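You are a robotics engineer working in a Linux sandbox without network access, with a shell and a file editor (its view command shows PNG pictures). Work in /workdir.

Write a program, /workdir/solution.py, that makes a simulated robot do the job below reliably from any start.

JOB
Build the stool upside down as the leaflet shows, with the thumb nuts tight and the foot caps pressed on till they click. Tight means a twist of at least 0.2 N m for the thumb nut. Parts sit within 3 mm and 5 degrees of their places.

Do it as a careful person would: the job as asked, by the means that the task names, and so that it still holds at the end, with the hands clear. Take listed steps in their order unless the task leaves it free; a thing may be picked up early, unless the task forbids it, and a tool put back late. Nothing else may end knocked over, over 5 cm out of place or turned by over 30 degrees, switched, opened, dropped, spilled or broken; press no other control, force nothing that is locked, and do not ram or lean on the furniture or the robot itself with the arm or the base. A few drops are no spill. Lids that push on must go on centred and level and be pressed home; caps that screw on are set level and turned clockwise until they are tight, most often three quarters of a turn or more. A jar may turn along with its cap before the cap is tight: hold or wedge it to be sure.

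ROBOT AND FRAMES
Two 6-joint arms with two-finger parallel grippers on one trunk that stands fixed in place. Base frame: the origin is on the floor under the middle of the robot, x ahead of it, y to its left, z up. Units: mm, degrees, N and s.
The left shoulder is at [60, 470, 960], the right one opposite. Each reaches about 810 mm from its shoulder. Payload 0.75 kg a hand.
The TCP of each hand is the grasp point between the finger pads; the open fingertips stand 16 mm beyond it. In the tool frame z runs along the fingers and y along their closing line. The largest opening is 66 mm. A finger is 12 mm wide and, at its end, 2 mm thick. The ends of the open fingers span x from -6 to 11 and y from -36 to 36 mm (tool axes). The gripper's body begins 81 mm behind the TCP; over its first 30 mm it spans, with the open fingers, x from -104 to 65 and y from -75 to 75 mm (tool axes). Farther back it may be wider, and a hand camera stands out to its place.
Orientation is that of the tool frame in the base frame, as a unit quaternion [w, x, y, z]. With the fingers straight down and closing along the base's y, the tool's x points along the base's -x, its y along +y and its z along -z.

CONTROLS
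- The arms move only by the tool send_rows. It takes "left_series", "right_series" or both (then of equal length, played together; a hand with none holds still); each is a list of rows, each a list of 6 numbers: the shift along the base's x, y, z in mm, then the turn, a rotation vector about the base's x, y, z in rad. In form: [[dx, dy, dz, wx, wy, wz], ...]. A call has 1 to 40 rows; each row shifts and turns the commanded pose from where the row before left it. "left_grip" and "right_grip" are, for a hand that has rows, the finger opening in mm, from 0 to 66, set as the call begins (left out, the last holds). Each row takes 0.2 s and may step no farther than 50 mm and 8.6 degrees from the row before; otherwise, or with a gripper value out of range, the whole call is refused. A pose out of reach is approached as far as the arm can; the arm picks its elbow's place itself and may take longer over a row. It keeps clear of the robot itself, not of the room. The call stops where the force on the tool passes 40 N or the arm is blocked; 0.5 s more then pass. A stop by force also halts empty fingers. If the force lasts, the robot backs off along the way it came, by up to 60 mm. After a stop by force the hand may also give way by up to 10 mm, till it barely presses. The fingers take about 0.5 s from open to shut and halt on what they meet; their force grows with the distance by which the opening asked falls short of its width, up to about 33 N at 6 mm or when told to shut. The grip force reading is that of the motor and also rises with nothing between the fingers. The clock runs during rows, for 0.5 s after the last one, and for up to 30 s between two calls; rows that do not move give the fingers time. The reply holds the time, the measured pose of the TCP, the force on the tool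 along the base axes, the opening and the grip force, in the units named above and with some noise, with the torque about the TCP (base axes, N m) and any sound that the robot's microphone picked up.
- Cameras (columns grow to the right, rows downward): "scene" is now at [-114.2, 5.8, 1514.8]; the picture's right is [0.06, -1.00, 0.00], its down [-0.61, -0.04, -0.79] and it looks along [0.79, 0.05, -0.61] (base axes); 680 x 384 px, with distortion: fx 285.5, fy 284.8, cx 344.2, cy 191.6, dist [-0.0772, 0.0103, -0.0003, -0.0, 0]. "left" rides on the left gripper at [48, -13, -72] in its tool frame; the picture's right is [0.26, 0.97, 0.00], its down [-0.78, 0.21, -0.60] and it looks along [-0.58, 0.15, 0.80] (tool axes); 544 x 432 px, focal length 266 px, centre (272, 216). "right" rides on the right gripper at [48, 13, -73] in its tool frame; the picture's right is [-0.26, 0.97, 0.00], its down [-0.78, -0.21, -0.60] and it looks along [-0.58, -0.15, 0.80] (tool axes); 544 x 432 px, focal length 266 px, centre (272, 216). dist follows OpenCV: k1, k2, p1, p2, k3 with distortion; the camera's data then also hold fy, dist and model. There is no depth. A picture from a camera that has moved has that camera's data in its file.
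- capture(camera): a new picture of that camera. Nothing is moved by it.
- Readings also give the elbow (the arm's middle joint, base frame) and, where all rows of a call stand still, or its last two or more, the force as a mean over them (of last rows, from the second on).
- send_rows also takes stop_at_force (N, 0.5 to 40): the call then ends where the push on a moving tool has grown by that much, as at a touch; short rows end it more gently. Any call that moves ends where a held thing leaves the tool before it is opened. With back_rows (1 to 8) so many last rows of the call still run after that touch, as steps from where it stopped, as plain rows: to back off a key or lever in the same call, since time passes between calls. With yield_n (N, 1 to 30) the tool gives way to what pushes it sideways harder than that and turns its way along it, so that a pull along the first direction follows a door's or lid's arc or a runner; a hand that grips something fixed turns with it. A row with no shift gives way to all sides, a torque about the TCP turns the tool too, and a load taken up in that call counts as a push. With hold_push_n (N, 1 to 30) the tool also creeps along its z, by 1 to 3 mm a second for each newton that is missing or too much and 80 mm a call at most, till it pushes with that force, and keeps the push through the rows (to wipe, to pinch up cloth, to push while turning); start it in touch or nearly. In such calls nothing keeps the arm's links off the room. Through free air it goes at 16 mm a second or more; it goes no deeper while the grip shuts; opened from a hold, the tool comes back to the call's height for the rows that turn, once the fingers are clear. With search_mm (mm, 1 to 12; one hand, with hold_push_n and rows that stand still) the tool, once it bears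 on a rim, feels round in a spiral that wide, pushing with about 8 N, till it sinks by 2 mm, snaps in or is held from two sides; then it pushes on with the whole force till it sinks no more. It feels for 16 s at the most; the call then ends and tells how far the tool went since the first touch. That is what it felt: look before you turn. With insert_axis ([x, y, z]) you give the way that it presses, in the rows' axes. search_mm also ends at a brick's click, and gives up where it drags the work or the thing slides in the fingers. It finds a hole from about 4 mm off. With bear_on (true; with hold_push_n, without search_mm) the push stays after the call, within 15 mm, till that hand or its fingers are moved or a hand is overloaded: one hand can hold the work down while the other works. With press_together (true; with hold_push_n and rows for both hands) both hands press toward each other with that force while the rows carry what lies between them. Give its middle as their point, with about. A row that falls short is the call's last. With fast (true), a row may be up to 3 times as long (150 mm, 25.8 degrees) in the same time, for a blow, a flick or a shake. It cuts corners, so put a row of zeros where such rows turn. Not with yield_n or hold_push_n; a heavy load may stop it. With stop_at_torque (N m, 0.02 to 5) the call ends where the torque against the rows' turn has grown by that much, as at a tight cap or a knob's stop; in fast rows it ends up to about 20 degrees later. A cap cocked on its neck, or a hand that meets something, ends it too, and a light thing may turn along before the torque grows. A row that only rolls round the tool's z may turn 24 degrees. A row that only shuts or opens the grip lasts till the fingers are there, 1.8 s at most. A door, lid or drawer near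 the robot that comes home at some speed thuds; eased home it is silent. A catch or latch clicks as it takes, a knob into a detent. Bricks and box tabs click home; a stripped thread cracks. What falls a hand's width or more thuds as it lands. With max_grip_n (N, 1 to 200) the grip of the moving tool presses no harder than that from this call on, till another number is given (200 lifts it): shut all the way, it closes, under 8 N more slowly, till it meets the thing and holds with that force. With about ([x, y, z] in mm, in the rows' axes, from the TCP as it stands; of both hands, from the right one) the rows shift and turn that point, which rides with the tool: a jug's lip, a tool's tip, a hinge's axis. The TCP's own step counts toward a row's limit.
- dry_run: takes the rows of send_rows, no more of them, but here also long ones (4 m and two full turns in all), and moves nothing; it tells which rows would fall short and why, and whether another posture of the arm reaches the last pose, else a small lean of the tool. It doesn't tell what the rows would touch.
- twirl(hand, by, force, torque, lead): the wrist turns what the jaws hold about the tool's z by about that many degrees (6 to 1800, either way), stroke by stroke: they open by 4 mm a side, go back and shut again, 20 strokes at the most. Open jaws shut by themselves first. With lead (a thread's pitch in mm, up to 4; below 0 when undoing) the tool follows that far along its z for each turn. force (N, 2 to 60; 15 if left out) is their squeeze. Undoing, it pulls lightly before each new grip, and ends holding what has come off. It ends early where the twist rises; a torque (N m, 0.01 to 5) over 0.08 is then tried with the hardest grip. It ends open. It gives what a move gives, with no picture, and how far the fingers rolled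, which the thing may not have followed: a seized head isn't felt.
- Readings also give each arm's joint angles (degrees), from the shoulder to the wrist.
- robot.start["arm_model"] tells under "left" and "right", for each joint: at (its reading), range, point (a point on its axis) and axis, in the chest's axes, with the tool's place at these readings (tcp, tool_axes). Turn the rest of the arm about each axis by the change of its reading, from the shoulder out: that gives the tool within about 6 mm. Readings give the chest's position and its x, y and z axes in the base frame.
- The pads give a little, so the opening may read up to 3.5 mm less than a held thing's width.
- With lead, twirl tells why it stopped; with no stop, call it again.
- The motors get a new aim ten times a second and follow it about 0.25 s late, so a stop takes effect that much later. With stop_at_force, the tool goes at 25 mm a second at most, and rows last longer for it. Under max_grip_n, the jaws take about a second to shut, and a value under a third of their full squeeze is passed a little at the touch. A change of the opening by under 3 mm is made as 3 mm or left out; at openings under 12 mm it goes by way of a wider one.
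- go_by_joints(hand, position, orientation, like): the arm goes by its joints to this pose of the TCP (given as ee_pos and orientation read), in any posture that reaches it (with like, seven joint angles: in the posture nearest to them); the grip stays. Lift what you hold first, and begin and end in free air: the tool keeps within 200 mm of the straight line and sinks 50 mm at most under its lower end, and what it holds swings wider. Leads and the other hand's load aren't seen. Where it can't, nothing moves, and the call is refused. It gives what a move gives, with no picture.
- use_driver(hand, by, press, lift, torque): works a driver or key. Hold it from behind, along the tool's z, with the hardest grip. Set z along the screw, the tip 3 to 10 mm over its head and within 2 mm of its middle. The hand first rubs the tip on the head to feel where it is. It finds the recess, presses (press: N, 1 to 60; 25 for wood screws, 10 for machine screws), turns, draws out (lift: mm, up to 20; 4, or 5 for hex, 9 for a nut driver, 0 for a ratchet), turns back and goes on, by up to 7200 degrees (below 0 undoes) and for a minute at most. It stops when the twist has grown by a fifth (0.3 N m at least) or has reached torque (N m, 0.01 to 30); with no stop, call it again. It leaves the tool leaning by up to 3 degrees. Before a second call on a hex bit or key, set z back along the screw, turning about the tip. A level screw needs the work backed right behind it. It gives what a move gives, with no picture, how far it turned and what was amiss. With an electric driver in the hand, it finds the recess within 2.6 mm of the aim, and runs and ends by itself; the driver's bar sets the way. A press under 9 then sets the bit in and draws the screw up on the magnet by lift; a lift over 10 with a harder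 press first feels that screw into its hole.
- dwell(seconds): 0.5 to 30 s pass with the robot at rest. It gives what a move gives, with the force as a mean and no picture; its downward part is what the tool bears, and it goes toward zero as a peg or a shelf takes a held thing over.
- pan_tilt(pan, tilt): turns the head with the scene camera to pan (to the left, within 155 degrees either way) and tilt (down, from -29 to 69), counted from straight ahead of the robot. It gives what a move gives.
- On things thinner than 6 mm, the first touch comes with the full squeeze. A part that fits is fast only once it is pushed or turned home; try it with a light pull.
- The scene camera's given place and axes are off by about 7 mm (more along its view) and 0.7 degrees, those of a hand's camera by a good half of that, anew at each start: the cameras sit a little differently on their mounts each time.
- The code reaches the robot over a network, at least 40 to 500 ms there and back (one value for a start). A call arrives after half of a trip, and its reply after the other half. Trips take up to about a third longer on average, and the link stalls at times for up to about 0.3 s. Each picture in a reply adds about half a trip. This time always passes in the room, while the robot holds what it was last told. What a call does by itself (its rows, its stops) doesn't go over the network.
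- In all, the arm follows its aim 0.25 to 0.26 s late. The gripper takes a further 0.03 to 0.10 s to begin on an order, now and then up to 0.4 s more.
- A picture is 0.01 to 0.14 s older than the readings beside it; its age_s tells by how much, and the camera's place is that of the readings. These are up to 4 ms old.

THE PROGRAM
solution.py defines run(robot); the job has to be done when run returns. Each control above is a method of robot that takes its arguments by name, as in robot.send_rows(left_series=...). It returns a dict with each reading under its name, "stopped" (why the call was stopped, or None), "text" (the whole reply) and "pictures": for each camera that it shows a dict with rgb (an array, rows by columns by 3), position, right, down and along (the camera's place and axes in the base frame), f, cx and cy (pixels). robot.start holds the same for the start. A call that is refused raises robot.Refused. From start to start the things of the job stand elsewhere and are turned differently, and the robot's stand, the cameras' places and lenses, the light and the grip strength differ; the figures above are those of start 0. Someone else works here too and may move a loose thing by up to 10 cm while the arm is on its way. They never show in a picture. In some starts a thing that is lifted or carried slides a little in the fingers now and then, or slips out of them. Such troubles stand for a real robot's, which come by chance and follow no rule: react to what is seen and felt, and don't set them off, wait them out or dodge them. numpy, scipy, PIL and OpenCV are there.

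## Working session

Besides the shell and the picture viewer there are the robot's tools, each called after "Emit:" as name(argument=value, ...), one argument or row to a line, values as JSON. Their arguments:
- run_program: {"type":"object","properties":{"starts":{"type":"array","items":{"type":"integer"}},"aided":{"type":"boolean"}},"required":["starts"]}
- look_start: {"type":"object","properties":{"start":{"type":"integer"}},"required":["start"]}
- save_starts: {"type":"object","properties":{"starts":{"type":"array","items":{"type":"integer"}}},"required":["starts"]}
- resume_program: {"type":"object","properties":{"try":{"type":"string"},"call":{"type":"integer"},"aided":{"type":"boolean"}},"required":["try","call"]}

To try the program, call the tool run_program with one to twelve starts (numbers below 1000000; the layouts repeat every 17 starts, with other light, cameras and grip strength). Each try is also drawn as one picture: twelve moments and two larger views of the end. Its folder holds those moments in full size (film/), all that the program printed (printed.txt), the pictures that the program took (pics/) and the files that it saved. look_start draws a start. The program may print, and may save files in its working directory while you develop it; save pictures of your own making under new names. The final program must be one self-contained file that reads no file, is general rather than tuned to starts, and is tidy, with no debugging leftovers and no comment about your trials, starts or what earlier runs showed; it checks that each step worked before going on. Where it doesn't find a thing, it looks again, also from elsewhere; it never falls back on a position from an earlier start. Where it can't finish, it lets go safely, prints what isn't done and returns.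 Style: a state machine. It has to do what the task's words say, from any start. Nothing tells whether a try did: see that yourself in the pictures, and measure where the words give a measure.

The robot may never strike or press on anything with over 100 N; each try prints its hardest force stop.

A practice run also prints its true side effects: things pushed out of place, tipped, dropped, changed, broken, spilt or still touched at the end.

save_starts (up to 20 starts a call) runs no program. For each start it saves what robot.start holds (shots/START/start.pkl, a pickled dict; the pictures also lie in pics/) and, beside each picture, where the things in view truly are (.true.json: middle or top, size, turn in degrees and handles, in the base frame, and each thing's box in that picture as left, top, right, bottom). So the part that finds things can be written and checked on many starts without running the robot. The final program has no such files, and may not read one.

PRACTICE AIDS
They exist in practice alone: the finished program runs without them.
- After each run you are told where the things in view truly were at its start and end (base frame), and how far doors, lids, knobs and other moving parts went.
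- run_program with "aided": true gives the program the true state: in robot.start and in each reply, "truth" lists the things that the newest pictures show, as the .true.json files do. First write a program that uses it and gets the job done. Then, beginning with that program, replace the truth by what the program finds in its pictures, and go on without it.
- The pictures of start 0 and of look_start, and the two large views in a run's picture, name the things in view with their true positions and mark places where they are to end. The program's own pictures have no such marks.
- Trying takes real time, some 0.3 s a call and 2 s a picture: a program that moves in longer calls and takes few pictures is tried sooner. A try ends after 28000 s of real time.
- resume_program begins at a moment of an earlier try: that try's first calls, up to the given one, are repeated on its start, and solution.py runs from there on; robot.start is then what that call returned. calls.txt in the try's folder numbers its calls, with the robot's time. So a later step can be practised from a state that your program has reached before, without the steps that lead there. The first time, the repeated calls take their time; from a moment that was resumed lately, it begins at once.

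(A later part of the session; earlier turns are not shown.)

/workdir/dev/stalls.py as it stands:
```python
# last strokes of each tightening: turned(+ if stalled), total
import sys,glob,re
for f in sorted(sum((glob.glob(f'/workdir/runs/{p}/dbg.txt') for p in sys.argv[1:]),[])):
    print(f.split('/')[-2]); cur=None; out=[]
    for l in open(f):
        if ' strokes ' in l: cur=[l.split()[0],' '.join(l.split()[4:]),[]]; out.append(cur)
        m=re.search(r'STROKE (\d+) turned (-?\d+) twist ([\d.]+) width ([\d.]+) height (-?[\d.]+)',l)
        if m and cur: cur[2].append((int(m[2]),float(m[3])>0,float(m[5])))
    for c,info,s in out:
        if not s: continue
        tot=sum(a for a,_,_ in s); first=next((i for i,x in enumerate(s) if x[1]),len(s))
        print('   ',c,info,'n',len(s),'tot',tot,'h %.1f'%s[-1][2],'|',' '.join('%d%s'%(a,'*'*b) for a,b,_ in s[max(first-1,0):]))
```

```bash
cd /workdir; cat src/l_job.py
```

```text
# ---------------------------------------------------------------- the job

SURVEY_VIEWS = [(290, 130, 1020, -15, 0), (420, 240, 1000, -30, 10), (430, 470, 1000, 15, 0), (290, 440, 1020, -15, 0)]
HOLD, AXIS = Pose(None, GRIP), Pose(None, GRIP * (0.5, 0, 1))
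TIGHT, NUT_TRAVEL = 0.26, 6.0
SEATED = spread((0.5, 0.5, 0.1), 0.03, 0.3)
MOST_UPSETS, MOST_MOVES, MOST_SEARCHES, MOST_PULLS, MOST_STROKES = 30, 80, 20, 14, 45
DITHER = np.array([(0, 0, 0), (0, 0, 0), (1, 0, 0), (-0.5, 0.9, 0), (-0.5, -0.9, 0)])


class State(enum.Enum):
    SURVEY, CHOOSE, SEARCH, RECOVER, DRAW_SEAT, PICK, SET_DOWN, FIT, CHECK, TIGHTEN, PRESS, REGROUP, DONE, GIVE_UP = range(14)


class Slot:
    """A place on the stool that wants a part."""

    def __init__(self, kind, x, y, z, yaw=0.0):
        self.kind, self.pose = kind, Pose.flat(x, y, z, yaw)
        self.thing, self.fast, self.turned = None, kind not in (NUT, CAP), 0.0

    def holds(self, thing, seat):
        """Whether the thing sits here as it should; a nut or a cap may still have some way to go."""
        off = (seat.place * self.pose).inv * thing.place
        aside, most_lean = (4.5, 7) if self.kind is CAP else (2.6, {WASHER: 6, NUT: 7}.get(self.kind, 2))
        return (thing.kind is self.kind and np.linalg.norm(off.t[:2]) < aside and off.lean < most_lean
                and -2.5 < off.t[2] < {NUT: NUT_TRAVEL + 4.5, CAP: 12}.get(self.kind, 1.8)
                and (not self.kind.period or abs(wrap(off.yaw, self.kind.period)) < (8 if self.kind is CAP else 2.5)))

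    def seated(self, pose):
        """The pose of a part that is seen at this pose and lies flat here; a leg has no play."""
        return self.pose if self.kind is LEG else Pose.flat(*pose.t[:2], self.pose.t[2], pose.yaw)


def stool_slots(grain):
    """The leaflet's steps in their order. The straps run along the wood's grain."""
    strap, washer, nut = np.cumsum([SEAT_TOP + PLATE_TOP, STRAP_TOP, WASHER_TOP])
    return [*(Slot(LEG, *corner * POST_AT, SEAT_TOP, 90 * k) for k, corner in enumerate(CORNERS)),
            *(Slot(STRAP, 0, at, strap) if grain > 0 else Slot(STRAP, at, 0, strap, 90) for at in (-STUD_AT, STUD_AT)),
            *(Slot(WASHER, *corner * STUD_AT, washer) for corner in CORNERS),
            *(Slot(NUT, *corner * STUD_AT, nut) for corner in CORNERS),
            *(Slot(CAP, *corner * POST_AT, SEAT_TOP + POST_TOP - CAP_DEPTH) for corner in CORNERS)]


class Joint:
    """A held part and its place on the seat or on a leg, both measured at the mouth of the part's hole."""

    def __init__(self, move, world):
        self.thing, self.mouth = move.thing, Pose(None, PLATE_HOLE * (move.thing.kind is LEG))
        self.base, self.local = world.seat, move.slot.pose * Pose(about(2, move.turn))
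        if move.thing.kind is CAP:
            self.base = min(world.of(LEG), key=lambda leg: np.linalg.norm((leg.place.t - move.goal.t)[:2]))
            self.local = Pose.flat(0, 0, POST_TOP - CAP_DEPTH, 90 * round((move.goal.yaw - self.base.place.yaw) / 90))
            world.belief.loosen(self.base, spread((0.3, 0.3, 0.1), 0.03))

    @property
    def place(self):
        return self.base.place * self.local

    @property
    def frame(self):
        return self.thing.pose * self.mouth

    @property
    def miss(self):
        return (self.thing.place * self.mouth).t - self.goal(0).t

    @property
    def lean(self):
        return (self.place.inv * self.thing.place).lean

    def goal(self, height):
        return (self.place * self.mouth).shifted(height * Z)

    def tool(self, height):
        return self.goal(height) * self.frame.inv


def clearance(thing, level):
    return thing.place(thing.kind.hull)[:, 2].min() - level


class Job:
    """The state machine: each state does one thing, checks it and names the next state."""

    def __init__(self, robot):
        self.cell = Cell(robot)
        self.world, self.belief, self.arms = self.cell.world, self.cell.belief, self.cell.arms
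        self.planner = self.move = self.slot = None
        self.slots, self.waived = [], {RACK}
        self.upsets = self.moves = self.searches = self.pulls = self.fumbles = 0
        self.state = State.SURVEY

    def run(self):
        while self.state not in (State.DONE, State.GIVE_UP):
            save_state(self, self.state.name)  #DBG
            try:
                self.state = getattr(self, self.state.name.lower())()
            except (Upset, self.cell.robot.Refused) as upset:
                dbg("UPSET", self.state.name, repr(upset))  #DBG
                self.upsets += 1
                if self.move:
                    self.move.thing.troubles += not isinstance(upset, NoWay)
                    self.planner.shun(self.move, self.state is State.PICK)
                self.state = State.REGROUP if self.upsets < MOST_UPSETS + 5 else State.GIVE_UP
        self.finish()

    # states

    def survey(self):
        cell = self.cell
        for arm in self.arms:
            arm.find_mount(Picture(cell.robot.start["pictures"][arm.name]))
            cell.aim_anew(arm, arm.q + (0, -2, 0, 0, 2, 0))
        for arm in self.arms:
            cell.park(arm)
        cell.overlook()
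        for arm, (x, y, z, yaw, tilt) in itertools.product(self.arms, SURVEY_VIEWS):
            cell.travel(arm, Pose(about(2, yaw * arm.side) @ about(1, -tilt) @ DOWN, (x, y * arm.side, z)))
            cell.look(arm, 620)
        if self.world.seat is None:
            raise Upset("the seat is not in sight")
        self.planner, self.slots = Planner(self.world, self.arms, cell.robot.start), stool_slots(self.world.grain)
        return State.CHOOSE

    def choose(self):
        world, self.move, self.fumbles = self.world, None, 0
        for slot, thing in itertools.product(self.slots, world.things):
            if slot.thing is None and thing.loose and slot.holds(thing, world.seat):
                slot.thing, thing.loose = thing, False
                if slot.fast:
                    self.belief.hand_over(thing, world.seat, slot.seated(world.seat.place.inv * thing.place), SEATED)
        if self.moves > MOST_MOVES or self.upsets > MOST_UPSETS or self.searches > MOST_SEARCHES:
            return State.GIVE_UP
        for thing in world.things:
            if thing.loose and thing is not world.seat and thing.troubles > 1:
                world.lose(thing)
        if world.fallen:
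            return State.RECOVER
        for thing in world.things:
            if thing.loose and (thing.tipped if thing.kind.small else thing.kind is LEG and thing.place.lean > 40):
                self.move = self.planner.righting(thing) if thing.kind.small else self.planner.raising(thing)
                return State.PICK
        self.slot = next((slot for slot in self.slots if slot.thing and not slot.fast), None)
        if self.slot:
            return State.TIGHTEN if self.slot.kind is NUT else State.PRESS
        kind = next((slot.kind for slot in self.slots if slot.thing is None), None)
        if kind is None:
            return State.DONE
        things, slots = [t for t in world.of(kind) if t.loose], [s for s in self.slots if s.kind is kind and s.thing is None]
        astray = [t for t in things if world.astray(t)]
        if not things or not astray and set(world.short_of()) - self.waived:
            return State.SEARCH
        if self.pulls < MOST_PULLS and not any(slot.thing for slot in self.slots) and self.planner.reach(np.zeros(3)) > WORK_REACH:
            return State.DRAW_SEAT
        for thing in self.planner.shut_in(slots) if kind is LEG and not astray else ():
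            self.move = self.planner.to_spot(thing, keep_out=lambda p, room: self.planner.swept_gap(p[None], np.zeros(3)) < room + 70)
            if self.move.cost < WORST_COST / 2:
                return State.PICK
        self.move = self.planner.next_move(astray or things, slots)
        return State.PICK

    def search(self):
        """Looks for what is wanting from the head, then more closely wherever there is a hint of it."""
        world, eyes = self.world, []
        self.searches += 1
        for point in world.hints(self._overlook()):
            if set(world.short_of()) - {RACK}:
                self._look_at(point, eyes)
        for kind in world.short_of():
            if kind in HANDLING and (kind not in self.waived or not any(t.loose for t in world.of(kind))):
                world.miss(kind)
        return State.CHOOSE

    def recover(self):
        """Finds a part that has fallen: near its last place, in the head's picture, then all over the table.
        If it is nowhere to be seen, the work goes on till it is needed."""
        world, thing, tried, eyes = self.world, self.world.fallen[0], [], []
        kind, near, distance = thing.kind, thing.place.t, 240 if thing.kind.small else 380
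        for point in [near, None, *self._sweep(near, 130)] if kind.small else [None, near, *self._sweep(near, 260)]:
            if len(world.of(kind)) >= STOCK[kind]:
                break
            picture = self._overlook() if point is None else self._look_at(point, eyes, distance=distance, sought=thing)
            traces = sorted(world.traces(picture, kind), key=lambda p: np.linalg.norm(p - near))[:5] if picture else []
            if point is None and kind.paint == "black":
                traces += [p + kind.blot_height * Z for p in world.dark_spots(picture)[:3]]
            dbg("  traces", *traces)  #DBG
            for trace in traces:
                if all(np.linalg.norm(trace - other) > 20 for other in tried):
                    tried.append(trace)
                    if self._examine(thing, trace):
                        return State.CHOOSE
        world.fallen.remove(thing)
        if len(world.of(kind)) < STOCK[kind]:
            if kind in self.waived:
                return State.GIVE_UP
            self.waived.add(kind)
        return State.CHOOSE

    def draw_seat(self):
        """Draws the seat nearer by a stud, a little at a time and by the stud that keeps it from turning."""
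        cell, seat, planner = self.cell, self.world.seat, self.planner
        shift, in_the_way = planner.seat_shift()
        if in_the_way and planner.reach(np.zeros(3)) < WORK_REACH + 8:
            shift, in_the_way = np.zeros(3), []
        in_the_way = [t for t in self.world.of(LEG) if self.world.astray(t)] + in_the_way
        dbg("  seat at", seat.place.t, "%.1f" % seat.place.yaw, "reach %.0f" % planner.reach(np.zeros(3)), "shift", shift, [t.kind.name for t in in_the_way])  #DBG
        if in_the_way:
            self.move = planner.to_spot(in_the_way[0], keep_out=lambda p, room: planner.swept_gap(p[None], 1.2 * shift) < room + 25)
            return State.PICK
        if not shift.any():
            self.pulls = MOST_PULLS
            return State.CHOOSE
        self.pulls += 1
        levers = STUDS @ seat.place.r.T
        turned = wrap(seat.place.yaw, 90)
        leading = np.argsort(-levers @ shift)[:2]
        stud = STUDS[min(leading, key=lambda k: np.cross(levers[k], shift)[2] * turned)]
        self.move = planner.pinch(stud)
        arm, handling = self.move.arm, HANDLING[SEAT]
        self._close_in(self.move)
        if abs(arm.width - handling.width) > 2.5:
            raise Upset("missed the stud")
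        before, way, length = arm.place, unit(shift), min(np.linalg.norm(shift), 22 + 5 * abs(turned), 42)
        cell.line(arm, before.shifted(way * (1.25 * length + 5)), 6, free=False)
        for _ in range(2):
            short = length - (arm.place(GRIP) - before(GRIP)) @ way
            if short > 4:
                cell.nudge(arm, way * min(short, 12), free=False)
        cell.aim_anew(arm)
        moved = (arm.place(GRIP) - before(GRIP)) * (1, 1, 0)
        spin = np.cross(seat.place.r @ stud, moved)[2] / 22000
        seat.pose = seat.pose.nudged(np.r_[moved - np.cross(spin * Z, seat.place.r @ stud), 0, 0, spin])
        self.belief.loosen(seat, spread((2, 2, 0), 0, 3), seat.pose(stud))
        self._withdraw(arm, handling)
        cell.look(arm)
        return State.CHOOSE

    def pick(self):
        cell, move = self.cell, self.move
        if move.cost > WORST_COST:
            return State.GIVE_UP
        arm, thing, handling = move.arm, move.thing, HANDLING[move.thing.kind]
        dbg("PICK", thing.kind.name, thing.place.t, arm.name, "cost %.1f" % move.cost, "tilt %.0f" % (180 - move.grasp.lean), "to", move.goal.t, "slot" if move.slot else "spot")  #DBG
        self.moves += 1
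        self._close_in(move)
        if abs(arm.width - handling.width) > (8 if thing.kind is LEG and (move.slides or move.tips) else 2.5):
            self.belief.loosen(thing, spread((3, 3, 0.5), 0, 5))
            raise Upset("missed the " + thing.kind.name)
        pose = arm.place.inv * thing.place
        if thing.kind is CAP:
            pose = pose * Pose(about(2, wrap(heading(pose.r[1]), 90)))
        pose = pose.shifted(-Y * pose(move.grasp(GRIP) * (thing.kind is LEG, thing.kind is LEG, 1))[1])
        self.belief.hand_over(thing, arm, pose, spread((1, 0.3, 1), 1.5), GRIP)
        thing.loose, arm.held = False, thing
        arm.load, arm.load_at = handling.weight, pose(handling.centre)
        if move.slides:
            cell.slide(arm, move.goal)
        elif move.tips and thing.kind is LEG:
            self._raise_leg(move)
        else:
            lifted = thing.place.levelled(thing.kind.middle * (1, 1, 0)) if thing.tipped and not move.tips else thing.place
            cell.line(arm, lifted.shifted((handling.entry + 22) * Z) * pose.inv, 10)
            self._look_at_held(arm)
        return State.FIT if move.slot else State.SET_DOWN

    def set_down(self):
        cell, move = self.cell, self.move
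        arm, thing = move.arm, move.thing
        level = move.goal(thing.kind.hull)[:, 2].min()
        if not move.slides and (move.tips or np.linalg.norm((thing.place.t - move.goal.t)[:2]) > 4):
            cell.travel(arm, move.goal.shifted(28 * Z) * (move.grasp if move.tips else thing.pose.inv))
        cell.look(arm)
        goal = thing.place.shifted(-clearance(thing, level) * Z) if move.tips else Pose.flat(*thing.place.t[:2], level, thing.place.yaw)
        with contextlib.suppress(Upset):
            if clearance(thing, level) > 8:
                cell.line(arm, goal.shifted(6 * Z) * thing.pose.inv, 8)
            if clearance(thing, level) > 1.5:
                cell.lower(arm, thing.pose, goal, 2.5 * (thing.kind is not LEG))
        held = abs(arm.width - HANDLING[thing.kind].width) < 4
        self._let_go(arm)
        self.world.lay(thing, Pose.flat(*thing.place.t[:2], level, thing.place.yaw), spread((3, 3, 0.2), 0.1, 3))
        thing.loose = True
        self._withdraw(arm, HANDLING[thing.kind])
        if move.tips or not held:
            self.world.lose(thing)
        cell.look(arm)
        return State.CHOOSE

    def fit(self):
        """Brings the held part over its stud or post, and tries till it goes on."""
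        cell, move, seat = self.cell, self.move, self.world.seat
< truncated lines 295-359 >
                cell.look(arm, 250)
            miss = goal(middle.r).t - (arm.place * AXIS).t
            if stroke == 0 or misses or np.any(abs(miss @ arm.place.r) > (2.2, 2.8, 1.8)):
                cell.settle(arm, AXIS, goal(arm.place.r), spread(1.2, 3), 3)
                cell.aim_anew(arm)
            turned, stalled = self._roll(arm, span, 0, stop_at_torque=TIGHT)
            dbg("STROKE", stroke, "turned %.0f twist %.2f width %.1f" % (turned, stalled, arm.width), "height %.1f" % height(), "miss", miss @ arm.place.r)  #DBG
            misses = misses + 1 if abs(arm.width - handling.width) > 3.5 else 0
            if misses > 2:
                slot.thing, slot.turned = None, 0.0
                self.world.lose(nut)
                raise Upset("lost hold of the nut")
            if misses:
                continue
            nut.pose = nut.pose.shifted(-np.clip(height(), 0, turned / 360) * Z)
            slot.turned += turned
            stalls = stalls + 1 if stalled else 0
            slot.fast = stalls > 2 and slot.turned > 330 * NUT_TRAVEL or stalls > 4 and height() < 2 or slot.turned > 700 * NUT_TRAVEL
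            if slot.fast or stalls > 6:
                break
        if not slot.fast:
            raise Upset("the nut does not come tight")
        cell.aim_anew(arm)
        self._withdraw(arm, handling)
        return State.CHOOSE

    def press(self):
        """Presses a cap that has not clicked from above, with the shut fingers."""
        cell, slot, seat = self.cell, self.slot, self.world.seat
        cap, tips = slot.thing, Pose(None, GRIP + 2.3 * Z)
        self.move = self.planner.pinch(seat.place.inv(cap.place((0, 0, CAP_TOP + 12))))
        arm = self.move.arm

        def goal(height):
            return Pose(seat.place.r @ self.move.grasp.r, cap.place((0, 0, CAP_TOP)) + height * Z)

        cell.travel(arm, goal(40) * tips.inv, 0)
        cell.look(arm)
        cell.line(arm, goal(8) * tips.inv, 10)
        cell.look(arm)
        cell.settle(arm, tips, goal(5), spread(1.5, 3, 10))
        cell.lower(arm, tips, goal(0), 2.5)
        clicked = self._press_home(arm, tips.t)
        cell.aim_anew(arm)
        self._rise(arm, 45)
        self.belief.loosen(cap, spread((0.3, 0.3, 3), 2))
        cell.look(arm)
        slot.fast = clicked or (seat.place.inv * cap.place).t[2] < slot.pose.t[2] + 1
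        if not slot.fast:
            raise Upset("the cap does not click")
        return State.CHOOSE

    def regroup(self):
        """After an upset: puts down what is held, or takes the empty hand out of the way."""
        cell = self.cell
        for arm in self.arms:
            thing = arm.held
            if thing and abs(arm.width - HANDLING[thing.kind].width) < 7:
                self.fumbles += 1
                cell.look(arm)
                if self.fumbles > 2:
                    self._leave_below(arm)
                    return State.CHOOSE
                self.move = self.planner.put_away(arm)
                low = clearance(thing, self.world.table.place.t[2]) < STUD_TOP + 5
                if low and np.linalg.norm((self.move.goal.t - thing.place.t)[:2]) > 4:
                    self._rise(arm, HANDLING[thing.kind].entry + 10)
                return State.SET_DOWN
            if thing:
                self.world.lose(thing)
                arm.held, arm.load = None, 0.0
            if not arm.parked:
                cell.aim_anew(arm)
                cell.grip(arm, max(arm.width + 12, 32) if arm.width < 30 else arm.width)
                self._rise(arm, 45)
                cell.look(arm)
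        return State.CHOOSE if self.planner else State.SURVEY

    def finish(self):
        for arm in self.arms:
            with contextlib.suppress(Upset, self.cell.robot.Refused):
                if arm.held:
                    self._leave_below(arm)
                self.cell.park(arm)
        undone = [slot.kind.name for slot in self.slots if not (slot.thing and slot.fast)] if self.slots else ["everything"]
        print("The stool is built." if not undone else "Not done: " + ", ".join(undone) + ".")

    # parts of states

    def _rise(self, arm, height):
        for shift in (height * Z, -height * arm.place.r[:, 2]):
            with contextlib.suppress(Upset):
                return self.cell.line(arm, arm.place.shifted(shift), 10, free=False)

    def _leave_below(self, arm):
        """Lowers what the arm holds till it rests on something, and lets go."""
        thing = arm.held
        with contextlib.suppress(Upset):
            for _ in range(3):
                self.cell.lower(arm, thing.pose, thing.place.shifted(-clearance(thing, self.world.table.place.t[2]) * Z), 1.5)
        self._let_go(arm)
        self.world.lose(thing)
        self._withdraw(arm, HANDLING[thing.kind])

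    def _sweep(self, near, step):
        """Points all over the table, the nearest to this one first."""
        points = grid(range(290, 900, step), range(-650, 651, step), [TABLE_Z])
        points = sorted(points[self.world.inside_table(points) > 0], key=lambda p: np.linalg.norm(p - near))
        return [np.r_[p[:2], self.world.level(p) + 8] for p in points]

    def _overlook(self):
        for arm in self.arms:
            self.cell.park(arm)
        return self.cell.overlook()

    def _look_at(self, point, eyes, **options):
        """Takes a hand's camera to look at a point, away from where eyes have been. Returns the picture, if there is a way."""
        view = self.planner.view(point, eyes, **options)
        eyes.append(view.goal(view.arm.camera.pose.t))
        with contextlib.suppress(NoWay):
            if view.cost < 25:
                self.cell.travel(view.arm, view.goal, 66)
                self.cell.look(view.arm, 480)
                return self.cell.picture
        return None

    def _examine(self, thing, point):
        """Looks at what may be a fallen part from three sides. Tells whether it is."""
        pictures, eyes = [], []
        while len(pictures) < 3 and len(eyes) < 2 + 2 * bool(pictures):
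            thing.pose = Pose(None, point)
            picture = self._look_at(point, eyes, distance=170 if thing.kind.small else 330, aslant=True, sought=thing)
            traces = self.world.traces(picture, thing.kind) if picture else []
            traces = [p for p in traces if np.linalg.norm(p - point) < 24 + thing.kind.radius]
            if traces:
                point = point + (min(traces, key=lambda p: np.linalg.norm(p - point)) - point) / (1 + len(pictures))
                pictures.append(picture)
        save_views(self, thing, pictures, point)  #DBG
        return len(pictures) > 1 and self.world.find_fallen(pictures, thing, point)

    def _make_sure_of_stool(self, arm):
        """Looks for the stool from the head if the hand's last picture did not show it where it is thought to be."""
        if self.world.stool_support(self.cell.support) < 0.42:
            self.belief.loosen(self.world.seat, spread((6, 6, 0), 0, 2))
            self.cell.overlook()
            if self.world.stool_support(self.cell.look(arm)) < 0.42:
                raise Upset("the stool is not where it was")

    def _close_in(self, move):
        """Brings the open fingers round the thing, looking on the way, and shuts them."""
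        cell, arm, thing, kind, handling = self.cell, move.arm, move.thing, move.thing.kind, HANDLING[move.thing.kind]
        planned, flat = thing.place, kind in (WASHER, STRAP) and self.world.lies_flat(thing)
        grasp, frame, felt = move.grasp, HOLD, flat or kind is WASHER and thing.tipped
        if flat:
            frame = Pose(None, GRIP + (np.clip(-12 * grasp.r[2, 0], -3.5, 3.5), 0, 2.3))
            grasp = Pose(grasp.r, grasp(GRIP) * (1, 1, 0)) * frame.inv

        def tool(back):
            r = turn(thing.place.minus(planned)[5] * Z) @ planned.r @ grasp.r
            return Pose(r, thing.place(grasp(frame.t))) * Pose(None, -frame.t - back * Z)

        cell.travel(arm, tool(handling.standoff), handling.opening)
        self.belief.loosen(thing, spread((1.5, 1.5, 0.1), 0, 1.5 if kind.period else 0))
        for back in (0.4 * handling.standoff, 4 if felt else 0):
            support = cell.look(arm).get(thing, 0)
            off = thing.place.minus(planned)
            if thing not in self.world.things or thing.kind is not kind or np.linalg.norm(off[:3]) > 14 or abs(off[5]) > 0.25:
                self.move = None
                raise Upset("the %s is not where it was" % kind.name)
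            if support < kind.least_support:
                self.belief.loosen(thing, spread((4, 4, 0.5), 0, 5))
                raise Upset("the %s is not seen clearly" % kind.name)
            cell.line(arm, tool(back), 12)
        cell.look(arm)
        across = 0.7 if kind is WASHER else 1.0
        tolerance = spread((across, across, 1.5 if felt else across), 1.5, 1 if kind.period else 5)
        cell.settle(arm, frame, tool(3 if felt else 0) * frame, tolerance)
        if felt:
            cell.lower(arm, frame, tool(0) * frame, 2.0 * flat)
        relief = -arm.pent_up((arm.place * frame).t)[2] - 3 if flat else 4 * arm.bears
        if relief > 1.5:
            cell.nudge(arm, relief * Z, free=False)
        cell.grip(arm, 0)
        dbg("  gripped", kind.name, arm.width, D((arm.place * frame).minus(tool(0) * frame)))  #DBG

    def _raise_leg(self, move):
        """Lifts a toppled leg by its post till it hangs, and chooses where to stand it."""
        arm, leg = move.arm, move.thing
        held_at = move.grasp(GRIP)
        self.cell.line(arm, arm.place.shifted(move.goal(held_at) - arm.place(GRIP)), 10, free=False)
        hanging = move.goal.shifted(arm.place(GRIP) - move.goal(held_at))
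        self.belief.hand_over(leg, arm, arm.place.inv * hanging, spread((2, 0.3, 2), 5), GRIP)
        arm.load_at = leg.pose(HANDLING[LEG].centre)
        self.cell.aim_anew(arm)
        self.cell.look(arm)
        self.move = self.planner.put_away(arm)
        self.move.tips = True

    def _hover(self, joint):
        """Lines the held part up just over its stud or post."""
        arm, kind, entry = self.move.arm, joint.thing.kind, HANDLING[joint.thing.kind].entry
        self._look_at_held(arm)
        self._make_sure_of_stool(arm)
        self.cell.line(arm, joint.tool(entry + 7), 8)
        self._look_at_held(arm)
        tolerance = spread((2, 2, 3), 2 if kind in (WASHER, NUT) else 0.8, 0.6 if kind.period else 9)
        self.cell.settle(arm, joint.frame, joint.goal(entry + 6), tolerance, 3)
        if self._look_at_held(arm) < kind.least_support:
            raise Upset("the %s is not seen clearly in the hand" % kind.name)

    def _put_on(self, joint, aside):
        """Feels the part onto its stud or post and takes it down. Tells whether it got there."""
        cell, arm, kind, handling = self.cell, self.move.arm, joint.thing.kind, HANDLING[joint.thing.kind]
        entered = cell.feel_in(arm, joint.frame, joint.goal(handling.entry - 0.5).shifted(aside), 2.0 if kind is NUT else 2.8)
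        cell.heard = ""
        if kind is CAP or kind is NUT and not entered:
            entered = cell.search_in(arm, 20 if kind is CAP else 6)
        if cell.heard_click():
            self.move.slot.fast = True
            return True
        if entered:
            self._look_at_held(arm)
        dbg("  entered", entered, joint.miss, "%.1f" % joint.lean)  #DBG
        if not entered or joint.miss[2] > handling.entry - 1.5 or np.linalg.norm(joint.miss[:2]) > 3.5:
            return kind is NUT and self._start_thread(arm)
        if kind is CAP:
            self.move.slot.fast = joint.miss[2] < 10 and self._press_home(arm, joint.thing.pose((0, 0, CAP_TOP / 2)))
            return joint.miss[2] < 10
        rest, press = {LEG: (0, 4), STRAP: (0, 2.5), WASHER: (3.5, 0), NUT: (NUT_TRAVEL - 1.5, 2.5)}[kind]
        with contextlib.suppress(Upset):
            cell.lower(arm, joint.frame, joint.goal(rest), press)
            if kind.small and joint.miss[2] > rest + 3 and not arm.bears:
                cell.aim_anew(arm)
                cell.lower(arm, joint.frame, joint.goal(rest), press)
        if kind.small:
            dbg("  down", joint.miss, "%.1f" % joint.lean)  #DBG
            return joint.miss[2] < 7.5 if kind is WASHER else self._start_thread(arm)
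        self._look_at_held(arm)
        dbg("  down", joint.miss, "%.1f" % joint.lean)  #DBG
        return joint.miss[2] < 4.5 and joint.lean < 4

    def _start_thread(self, arm):
        """Turns the nut a little and pulls at it lightly. Tells whether the thread holds it."""
        self._roll(arm, FIRST_TURN, 0)
        self.cell.aim_anew(arm)
        before = arm.place(GRIP)
        self.cell.line(arm, arm.place.shifted(11 * Z), 6, free=False)
        dbg("  pulled", arm.place(GRIP) - before, arm.force)  #DBG
        return arm.place(GRIP)[2] - before[2] < 4.5

    def _look_at_held(self, arm):
        """Makes sure that the thing is still well held. Returns its support in the picture."""
        thing, handling = arm.held, HANDLING[arm.held.kind]
        if abs(arm.width - handling.width) > 4:
            raise Upset("dropped the " + thing.kind.name)
        support = self.cell.look(arm).get(thing, 1.0)
        slip = self.move.grasp * thing.pose
        if np.linalg.norm(slip.inv(self.move.grasp(GRIP)) - self.move.grasp(GRIP)) > handling.most_slip or slip.lean > 14:
            raise Upset("the %s has slipped in the fingers" % thing.kind.name)
        return support

    def _let_go(self, arm):
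        thing, arm.held, arm.load = arm.held, None, 0.0
        self.cell.aim_anew(arm)
        self.cell.grip(arm, HANDLING[thing.kind].opening)

    def _withdraw(self, arm, handling):
        if arm.width < handling.opening - 3:
            self.cell.grip(arm, handling.opening)
        self.cell.line(arm, arm.place * Pose(None, -handling.standoff * Z), 14)

    def _press_home(self, arm, point):
        """Presses ever harder till the cap clicks. Tells whether it did."""
        self.cell.heard = ""
        for force in (12, 18, 24, 30):
            self.cell.push(arm, point, force)
            dbg("  pushed", force, arm.force, arm.place(point), self.cell.heard)  #DBG
            if self.cell.heard_click():
                return True
        return False

    def _roll(self, arm, angle, grip, **options):
        """Sets the fingers, then rolls the hand. Returns how far it rolled, and whether the twist stopped it."""
        axis, count, before = Links(arm.shoulder, arm.aim).tool.r[:, 2], int(abs(angle) / 22) + 1, arm.q[5]
        arm.aim = arm.aim + (0, 0, 0, 0, 0, angle)
        rows = [[0.0] * 6] * 3 + [[0, 0, 0, *(axis * math.radians(angle / count)).tolist()]] * count
        reply = self.cell.play(arm, rows, grip, **options)
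        return arm.q[5] - before, "torque" in (reply["stopped"] or "")


def run(robot):
    robot = Tap(robot)  #DBG
    if RESUME: return resume(robot)  #DBG
    Job(robot).run()
```

```bash
cd /workdir; sed -n 292,362p src/l_job.py; grep -n "def strokes" -A32 src/k_plan.py; grep -n "BODY_BEADS" -B1 -A3 src/*.py | head -70
```

```text
    def fit(self):
        """Brings the held part over its stud or post, and tries till it goes on."""
        cell, move, seat = self.cell, self.move, self.world.seat
        arm, thing, entry = move.arm, move.thing, HANDLING[move.thing.kind].entry
        joint = Joint(move, self.world)
        self.belief.loosen(seat, spread((0.7, 0.7, 0), 0, 0.2))
        above = joint.tool(entry + 26)
        if arm.pinned(arm.joints_for(above, None)):
            above = above.shifted(8 * unit((arm.shoulder - above.t) * (1, 1, 0)))
        cell.travel(arm, above)
        for aside in DITHER:
            self._hover(joint)
            if self._put_on(joint, aside):
                break
            cell.aim_anew(arm)
            cell.line(arm, arm.place.shifted((entry + 12 - joint.miss[2]) * Z), 8, free=False)
        else:
            raise Upset("the %s does not go on" % thing.kind.name)
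        self._let_go(arm)
        self.belief.hand_over(thing, seat, seat.place.inv * joint.place.shifted(NUT_TRAVEL * Z * (thing.kind is NUT)),
                              spread((0.8, 0.8, 2.5), 1.5))
        self._withdraw(arm, HANDLING[thing.kind])
        return State.CHECK

    def check(self):
        move, seat = self.move, self.world.seat
        thing, eyes = move.thing, [move.arm.camera.place.t]
        if thing.kind is NUT or thing.kind is CAP and move.slot.fast:
            move.slot.thing = thing
            self.belief.loosen(thing, SEATED, kept=0.0)
            self.cell.look(move.arm)
            return State.CHOOSE
        support, least = self.cell.look(move.arm).get(thing, 0), 0.55 if thing.kind is WASHER else 0.35
        dbg("CHECK", thing.kind.name, "%.2f" % support, D(thing.place.minus(move.goal)))  #DBG
        while (support < least + 0.1 or not move.slot.holds(thing, seat)) and len(eyes) < 3:
            self.belief.loosen(thing, spread((1, 1, 3), 2))
            if self._look_at(thing.place(thing.kind.middle * (1, 1, 0)), eyes):
                support = self.cell.support.get(thing, 0)
            dbg("CHECK again", thing.kind.name, "%.2f" % support, D(thing.place.minus(move.goal)))  #DBG
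        thing.loose = True
        if support >= least and move.slot.holds(thing, seat):
            return State.CHOOSE
        if support < least or thing.kind.small:
            self.world.lose(thing)
        raise Upset("the %s does not sit right" % thing.kind.name)

    def tighten(self):
        """Turns the nut clockwise, stroke by stroke, till it is down and bears the twist."""
        cell, slot, seat = self.cell, self.slot, self.world.seat
        nut, handling = slot.thing, HANDLING[NUT]
        arm, middle, angle = self.planner.strokes(nut)

        def height():
            return (seat.place.inv * nut.place).t[2] - slot.pose.t[2]

        def goal(r, back=0):
            return Pose(r, (seat.place * slot.pose)((0, 0, np.clip(height(), 0, NUT_TRAVEL) + 10)) - back * r[:, 2])

        cell.travel(arm, goal(middle.r, 45) * AXIS.inv, handling.opening)
        cell.look(arm)
        self._make_sure_of_stool(arm)
        cell.line(arm, goal(middle.r) * AXIS.inv, 10)
        half_way, stalls, misses = arm.aim[5], 0, 0
        for stroke in range(MOST_STROKES):
            span = min(angle, 1150 / max(180 - middle.lean, 1)) if slot.turned < 400 else angle
            self._roll(arm, half_way - span / 2 - arm.aim[5], handling.opening)
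            if stroke % 4 == 0 or stalls or misses:
                self.belief.loosen(nut, spread((0.1, 0.1, 0.7), 0.2))
                cell.look(arm, 250)
            miss = goal(middle.r).t - (arm.place * AXIS).t
            if stroke == 0 or misses or np.any(abs(miss @ arm.place.r) > (2.2, 2.8, 1.8)):
375:    def strokes(self, nut):
376-        """The arm, the tool's pose in mid stroke and the stroke's angle with which the nut is best turned."""
377-        tilts, bearings = np.vstack([(0, 0), grid((5, 10, 14, 18, 21), range(0, 360, 20))]).T
378-        leans = about(2, bearings) @ about(1, tilts) @ about(2, -bearings) @ DOWN
379-        rolled = Pose(leans[:, None] @ about(2, np.arange(0, 360, 10)), nut.place((0, 0, 11))) * Pose(None, -GRIP * Z)
380-        room, best = Room.of(self.world, nut), (np.inf, None, None, 0)
381-        for arm in self.arms:
382-            beads = hand_beads(arm, HANDLING[NUT].opening)
383-            low, high, back = (room.rate(arm, solve_joints(arm.shoulder, pose) - arm.errors[OFFSETS] * (0, 0, 0, 1, 1, 1), beads)
384-                               for pose in (rolled.shifted(-5 * Z), rolled, rolled * Pose(None, -45 * Z)))
385-            for count in (5, 7, 9, 11, 13):
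386-                angle = 10 * (count - 1)
387-                costs = np.maximum(ndimage.maximum_filter1d(np.minimum(np.maximum(low, high), 1e3), count, 1, mode="wrap"), back)
388-                costs += (tilts[:, None] / 14) ** 2 + (rolled.r[..., 2, 1] / 0.08) ** 2 + 250 / angle
389-                index = np.unravel_index(np.argmin(costs), costs.shape)
390-                best = min(best, (costs[index], arm, rolled[index], angle), key=lambda option: option[0])
391-        dbg("  strokes", "%.1f" % best[0], best[1].name, "tilt %.0f" % (180 - best[2].lean), best[3])  #DBG
392-        return best[1:]
393-
394-    def view(self, point, shunned=(), distance=170, aslant=False, sought=None):
395-        """An arm and a pose of its tool from which its camera sees this point, away from the places that are shunned."""
396-        yaws, tilts, ranges = grid(range(0, 360, 30), range(-45, 46, 15), (170, 200, 240, 320, 380)).T
397-        ahead = ranges[:, None] * np.array((-0.42, 0, 0.91) if aslant else (-0.24, 0, 0.97)) + (48, 0, -72)
398-        tools = Pose(about(2, yaws) @ about(1, tilts) @ DOWN, point) * Pose(None, -ahead)
399-        eyes, room = tools((48, 0, -72)), Room.of(self.world)
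400-        sight_lines = point + unit(eyes - point)[:, None] * np.arange(30, 260, 8)[:, None]
401-        steepness = unit(eyes - point)[:, 2]
402-        cost = abs(ranges - distance) / (35 if aslant else 100) + 6 * (Room.of(self.world, sought).gaps(sight_lines).min(1) < 5)
403-        cost += ((steepness - 0.72) / 0.12) ** 2 if aslant else beyond(-steepness, -0.9, 0.15)
404-        apart, scale = (200, 60) if aslant else (130, 20)
405-        cost += sum(np.minimum(beyond(-np.linalg.norm(eyes - eye, axis=1), -apart, scale), 6) for eye in shunned)
406-        options = []
407-        for arm in self.arms:
src/i_room.py-6-FALLEN_LEG = Kind("fallen leg", 0, (-110, 110, -110, 110, -60, 165))
src/i_room.py:7:BODY_BEADS = [*((0, y, -97, 19) for y in np.linspace(-58, 58, 7)), (-80, 0, -118, 31), (-42, 0, -120, 26), (35, 0, -103, 22),
src/i_room.py-8-              (0, 0, -135, 38), (0, 0, -170, 36), (0, 0, -200, 38)]
src/i_room.py-9-FOREARM_SHARES, FOREARM_RADIUS = np.linspace(0.12, 0.85, 7), 30.0
src/i_room.py-10-DETOURS = grid((0, 60, 130, 220), (-90, 0, 90), (0, 40, 90, 150, 220))
--
src/i_room.py-14-    """Spheres (x, y, z, radius) that fill the hand, in the tool's frame."""
src/i_room.py:15:    beads = [*BODY_BEADS, (48, -13 * arm.side, -83, 17)]
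src/i_room.py-16-    for depth, side in itertools.product((1.3, 4.5, 9, 15, 22, 31, 42, 55, 70), (1, -1)):
src/i_room.py-17-        radius = 1.15 + 0.17 * depth
src/i_room.py-18-        for x in np.linspace(-1.9 - 0.363 * depth + radius, 8.2 + 0.2 * depth - radius, 3):
```

```bash
cd /workdir; sed -n 1,110p src/i_room.py; grep -n "def play" -A42 src/j_cell.py; grep -n "def grip" -A12 src/j_cell.py;  grep -n "def aim_anew" -A12 src/j_cell.py
```

```text
# ---------------------------------------------------------------- keeping clear

ROBOT = Kind("robot", 0, [(-400, 190, -700, 700, 0, 835), (-60, 135, 400, 540, 835, 1020), (-60, 135, -540, -400, 835, 1020)])
FALLEN_LEG = Kind("fallen leg", 0, (-110, 110, -110, 110, -60, 165))
BODY_BEADS = [*((0, y, -97, 19) for y in np.linspace(-58, 58, 7)), (-80, 0, -118, 31), (-42, 0, -120, 26), (35, 0, -103, 22),
              (0, 0, -135, 38), (0, 0, -170, 36), (0, 0, -200, 38)]
FOREARM_SHARES, FOREARM_RADIUS = np.linspace(0.12, 0.85, 7), 30.0
DETOURS = grid((0, 60, 130, 220), (-90, 0, 90), (0, 40, 90, 150, 220))


def hand_beads(arm, width):
    """Spheres (x, y, z, radius) that fill the hand, in the tool's frame."""
    beads = [*BODY_BEADS, (48, -13 * arm.side, -83, 17)]
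    for depth, side in itertools.product((1.3, 4.5, 9, 15, 22, 31, 42, 55, 70), (1, -1)):
        radius = 1.15 + 0.17 * depth
        for x in np.linspace(-1.9 - 0.363 * depth + radius, 8.2 + 0.2 * depth - radius, 3):
            beads.append((x, side * (width / 2 + 0.1 * depth + radius), 16.3 - depth, radius))
    return np.array(beads)


def thing_beads(kind, pose):
    """Spheres that fill a thing at this pose."""
    beads = []
    for box in kind.boxes:
        radius = np.ptp(box, axis=1).min() / 2
        axes = [np.linspace(low + radius, high - radius, math.ceil((high - low - 2 * radius) / 20) + 1) for low, high in box]
        beads += [(*point, radius) for point in pose(grid(*axes))]
    return np.array(beads)


def past_ends(q, margin):
    """Whether a joint is nearer to the end of its range than this."""
    return ~np.all((q > JOINT_LOW + margin) & (q < JOINT_HIGH - margin), -1)


def awkwardness(q):
    """The cost of a posture: stretched out, with the wrist straight, or near a joint's end."""
    cost = beyond(-q[..., 2], -50, 12) + beyond(-q[..., 2], -28, 1.5) + beyond(-q[..., 4], -35, 7) + beyond(abs(q[..., 3]), 70, 30)
    cost += np.sum(beyond(q, JOINT_HIGH - 16, 4) + beyond(-q, -JOINT_LOW - 16, 4), -1)
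    return np.where(np.isnan(cost), np.inf, cost)


class Room:
    """What stands in the way of an arm."""

    def __init__(self, solids, floor=-np.inf):
        self.solids, self.floor = solids, floor

    @staticmethod
    def of(world, without=None):
        standing = [(t.kind, t.place) for t in world.things if t is not without and not isinstance(t.bearer, Arm)]
        standing += [(FALLEN_LEG, t.place) for t in world.fallen if t.kind is LEG and t is not without]
        return Room([(ROBOT, Pose()), *standing], world.table.place.t[2])

    def gaps(self, points):
        """How far each point is from the nearest thing, 100 mm at most."""
        flat = points.reshape(-1, 3)
        gaps = np.minimum(flat[:, 2] - self.floor, 100)
        for kind, place in self.solids:
            corners = place(kind.corners)
            near = np.arange(len(flat))
            for axis in (2, 1, 0):
                values = flat[near, axis]
                near = near[(values > corners[:, axis].min() - 70) & (values < corners[:, axis].max() + 70)]
            local = place.inv(flat[near])[:, None]
            out = np.maximum(kind.boxes[..., 0] - local, local - kind.boxes[..., 1])
            gaps[near] = np.minimum(gaps[near], np.min(np.linalg.norm(np.maximum(out, 0), axis=2) + np.minimum(out.max(2), 0), 1))
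        return gaps.reshape(points.shape[:-1])

    def crowding(self, points, radii):
        """The cost of spheres lying nearer to things than is safe; the larger ones need more room."""
        want = 1.2 + 0.45 * radii
        short = np.max(1 - (self.gaps(points) - radii) / want, -1)
        return beyond(short, 0, 0.35) + beyond(short, 0.85, 0.05)

    def rate(self, arm, q, beads):
        """The cost of each posture, with the hand and the forearm among the things."""
        cost = awkwardness(q)
        fair = cost < 25
        cost[fair] += self.crowding(*arm_beads(arm, q[fair], beads))
        return cost


def arm_beads(arm, q, beads):
    """The centres and radii of the spheres of the hand and the forearm."""
    links = Links(arm.shoulder, q)
    forearm = links.wrist[..., None, :] + FOREARM_SHARES[:, None] * (links.elbow - links.wrist)[..., None, :]
    return np.concatenate([links.tool(beads[:, :3]), forearm], -2), np.r_[beads[:, 3], np.full(len(FOREARM_SHARES), FOREARM_RADIUS)]


class Route:
    """A way for an arm from where it is to a pose of its tool, by two points at most that are raised or drawn in."""

    def __init__(self, world, arm, tool, grip=None, without=None):
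        self.world, self.room, self.arm, held = world, Room.of(world, without), arm, arm.held
        self.beads = np.vstack([hand_beads(arm, max(arm.width, grip or 0)), *([thing_beads(held.kind, held.pose)] if held else [])])
        self.upright = held.pose.r[:, 2] if held and held.kind is LEG and held.place.lean < 15 else None
        start, goal = arm.q + arm.errors[OFFSETS], arm.joints_for(tool, None) + arm.errors[OFFSETS]
        lowest = start[1] if arm.pinned(start) else -np.inf
        highest = max(goal[1], lowest) if arm.pinned(goal) else np.inf
        outs, ins = self._detours(start, lowest, highest), self._detours(goal, lowest, highest)
        leaving, arriving = self._cost(self._between(start, outs, 9)), self._cost(self._between(ins, goal, 9))
        tips = [Links(arm.shoulder, q).tool.t for q in (outs, ins)]
        least = leaving[:, None] + arriving + np.linalg.norm(tips[0][:, None] - tips[1], axis=2)
        best, corners = np.inf, (start, goal)
        for i, j in np.transpose(np.unravel_index(np.argsort(least, axis=None)[:400], least.shape)):
            if least[i, j] > 0.8 * best:
                break
36:    def play(self, arm, rows, grip=None, **options):
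37-        """Sends rows to one arm and returns the reply."""
38-        if grip is not None:
39-            options[arm.name + "_grip"] = float(np.clip(grip, 0, 66))
40-        for first in range(0, len(rows), 40):
41-            reply = self.take_in(self.robot.send_rows(**{arm.name + "_series": rows[first:first + 40]}, **options))
42-            if reply["stopped"] or "out of reach" in reply["text"]:
43-                reply["stopped"] = reply["stopped"] or "out of reach"
44-                self.aim_anew(arm)
45-                break
46-        return reply
47-
48-    def send(self, arm, aims, grip=None):
49-        """Leads the command through these aims."""
50-        stopped = self.play(arm, arm.rows(aims), grip)["stopped"]
51-        if stopped and "blocked" in stopped and arm.load > 3 and not arm.sliding and arm.burden(arm.q) > arm.strength - 0.8:
52-            arm.strength = min(arm.strength, arm.burden(arm.q) - 0.3)
53-        if stopped:
54-            raise Upset(stopped)
55-
56-    def follow(self, arm, path, grip=None, free=True):
57-        """Takes the joints through these angles, one set for each row."""
58-        path = arm.within_strength(path)
59-        if past_ends(np.array(path), -1).any():
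60-            raise NoWay("out of reach")
61-        aims = arm.aims_along(path)
62-        before = ([arm.q] + path)[max(len(path) - 3, 0)]
63-        arm.ripple[:], arm.parked = 0, False
64-        self.send(arm, aims + aims[-1:], grip)
65-        dbg("  follow", arm.name[0], len(path), "miss", arm.q - path[-1], "F", arm.force)  #DBG
66-        if free and abs(arm.q - path[-1]).max() > 4:
67-            self.aim_anew(arm)
68-            raise Upset("the arm was held up")
69-        if free:
70-            arm.learn(before + arm.q - path[-1] if len(path) > 1 else before, 0.25)
71-
72-    def nudge(self, arm, shift, free=True):
73-        """Shifts the command without turning it, which the motors follow more finely."""
74-        before = arm.q
75-        aim = solve_joints(arm.shoulder, Links(arm.shoulder, arm.aim).tool.shifted(shift), arm.aim)
76-        if np.isnan(aim).any():
77-            raise NoWay("out of reach")
78-        self.send(arm, [aim, aim])
189:    def grip(self, arm, width):
190-        self.send(arm, [arm.aim] * 3, width)
191-
192-    def look(self, arm, reach=400.0):
193-        """Takes a picture with the hand's camera and learns from it. Returns the support of the things in it."""
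194-        picture = arm.develop(self.robot.capture(camera=arm.name)["pictures"][arm.name])
195-        before = arm.place, arm.held and arm.held.pose  #DBG
196-        if arm.held:
197-            self.belief.loosen(arm.held, CREEP[arm.held.kind.small], GRIP)
198-        support = self.world.study(picture, arm.camera, reach)
199-        if arm.held and support.get(arm.held, 1) < (0.3 if arm.held.kind in (NUT, CAP) else 0.55):
200-            support[arm.held] = self.world.find_in_hand(picture, arm, HANDLING[arm.held.kind].play, support[arm.held])
201-        dbg("  look", arm.name[0], D(arm.place.minus(before[0])), " ".join("%s %.2f" % (t.kind.name[:4], s) for t, s in support.items()), *(("| held", support.get(arm.held), D(arm.held.pose.minus(before[1]))) if arm.held else ()))  #DBG
27:    def aim_anew(self, arm, q=None):
28-        """Sets the arm's command outright, by default so that it rests where it is."""
29-        q = arm.q if q is None else q
30-        arm.aim = q - arm.band(q)[0]
31-        tool = Links(arm.shoulder, arm.aim).tool
32-        x, y, z, w = Rotation.from_matrix(tool.r).as_quat().tolist()
33-        self.take_in(self.robot.go_by_joints(hand=arm.name, position=tool.t.tolist(), orientation=[w, x, y, z],
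34-                                             like=np.insert(arm.aim * arm.signs, 2, 0).tolist()))
35-
36-    def play(self, arm, rows, grip=None, **options):
37-        """Sends rows to one arm and returns the reply."""
38-        if grip is not None:
39-            options[arm.name + "_grip"] = float(np.clip(grip, 0, 66))
```

```bash
cd /workdir; python3 dev/stalls.py '036_*'; sed -n 975,1012p runs/036_start250/calls.txt | cut -c1-220
```

```text
036_start238
    686 left tilt 5 120 n 21 tot 2185 h -0.1 | 119 31* 8* 4*
    801 right tilt 5 120 n 21 tot 2176 h 0.3 | 118 14* 5* 15*
    922 right tilt 18 80 n 33 tot 2335 h 0.6 | 79 31* 26* 27*
    1077 left tilt 5 120 n 21 tot 2169 h 0.2 | 118 9* 12* 8*
036_start242
    533 right tilt 10 100 n 25 tot 2313 h 1.0 | 99 57* 41* 40*
    687 right tilt 5 100 n 25 tot 2229 h 0.7 | 98 20* 10* 23*
    798 right tilt 14 100 n 26 tot 2320 h 0.2 | 98 89* 21* 34*
    937 left tilt 21 60 n 43 tot 2410 h 0.0 | 58 44* 36* 40*
036_start244
    473 right tilt 10 100 n 24 tot 2208 h 0.7 | 99 98* 20* 13*
    594 right tilt 5 120 n 11 tot 1293 h 2.8 | 118 118* 118* 118 117* 118* 118* 117* 117* 117* 117*
    652 right tilt 5 100 n 8 tot 782 h 0.4 | 98 98* 97* 97* 97* 97*
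    735 left tilt 5 120 n 21 tot 2175 h 0.7 | 118 20* 11* 8*
    869 left tilt 10 120 n 21 tot 2248 h 0.1 | 119 84* 40* 6*
036_start245
    548 right tilt 5 120 n 20 tot 2147 h -0.4 | 120 104* 5* 17*
    664 right tilt 18 80 n 32 tot 2291 h 0.8 | 80 74* 19* 24*
    838 left tilt 14 80 n 30 tot 2233 h -0.1 | 78 67* 25* 21*
    1101 left tilt 10 100 n 25 tot 2208 h 0.4 | 98 25* 6* 7*
036_start248
    566 right tilt 14 120 n 23 tot 2249 h 0.9 | 118 45* 5* 9*
    708 right tilt 5 120 n 21 tot 2171 h 1.1 | 118 16* 6* 10*
    824 left tilt 18 80 n 32 tot 2280 h 0.1 | 78 72* 44* 5*
    964 left tilt 5 120 n 21 tot 2191 h 1.2 | 119 25* 15* 10*
036_start250
    502 right tilt 5 120 n 21 tot 2229 h 0.7 | 118 16* 55* 25*
    720 left tilt 5 120 n 21 tot 2197 h 0.9 | 118 19* 16* 24*
    854 right tilt 14 80 n 28 tot 1989 h 1.4 | 79 27* 79 28* 20* 19*
    1052 left tilt 21 80 n 38 tot 2754 h 0.6 | 78 64* 79 79 65* 80 79 79
    1345 left tilt 21 80 n 14 tot 751 h 0.5 | 42* 43* 53 44* 53 54 45* 53 53 58* 59* 75* 59* 60*
036_start251
    474 right tilt 5 120 n 21 tot 2290 h 0.9 | 119 95* 25* 28*
    606 right tilt 5 120 n 21 tot 2222 h -0.0 | 118 14* 54* 15*
    711 left tilt 5 120 n 21 tot 2182 h 0.8 | 118 20* 7* 18*
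    873 left tilt 18 80 n 32 tot 2321 h 0.7 | 78 68* 45* 49*
036_start252
    628 right tilt 10 120 n 22 tot 2415 h 0.1 | 119 64* 46* 69*
    745 right tilt 5 120 n 21 tot 2287 h -1.0 | 118 34* 36* 79*
    866 left tilt 5 120 n 21 tot 2249 h 0.5 | 118 32* 39* 39*
    980 left tilt 18 80 n 34 tot 2464 h 0.5 | 79 52* 60* 58* 56*
036_start253
    499 right tilt 10 120 n 21 tot 2222 h 0.5 | 119 57* 17* 25*
    605 right tilt 5 120 n 10 tot 1176 h 2.1 | 118 118* 117* 117* 117* 117* 117*
    690 left tilt 5 120 n 21 tot 2183 h 0.3 | 118 29* 7* 9*
    826 left tilt 21 100 n 30 tot 2432 h 0.8 | 98 69* 62* 11*
975 1572.8 s send_rows
976 1573.6 s go_by_joints
977 1575.7 s send_rows
978 1577.9 s send_rows
979 1578.8 s send_rows
980 1579.6 s go_by_joints
981 1582.1 s send_rows
982 1584.3 s send_rows
983 1585.2 s send_rows
984 1586.2 s send_rows
985 1586.9 s go_by_joints
986 1588.9 s send_rows
987 1589.7 s go_by_joints
988 1591.5 s send_rows
989 1591.5 s capture
990 1593.2 s send_rows
991 1594.1 s send_rows
992 1595.1 s send_rows
993 1595.9 s go_by_joints
994 1598.0 s send_rows
995 1600.2 s send_rows
996 1601.1 s send_rows
997 1602.0 s send_rows
998 1602.8 s go_by_joints
999 1605.2 s send_rows
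1000 1606.0 s go_by_joints
1001 1607.7 s send_rows
1002 1607.8 s capture
1003 1609.4 s send_rows
1004 1610.3 s send_rows
1005 1611.2 s send_rows
1006 1612.0 s go_by_joints
1007 1613.9 s send_rows
1008 1614.7 s go_by_joints
1009 1616.2 s send_rows
1010 1616.3 s capture
1011 1617.6 s send_rows
1012 1618.4 s go_by_joints
```

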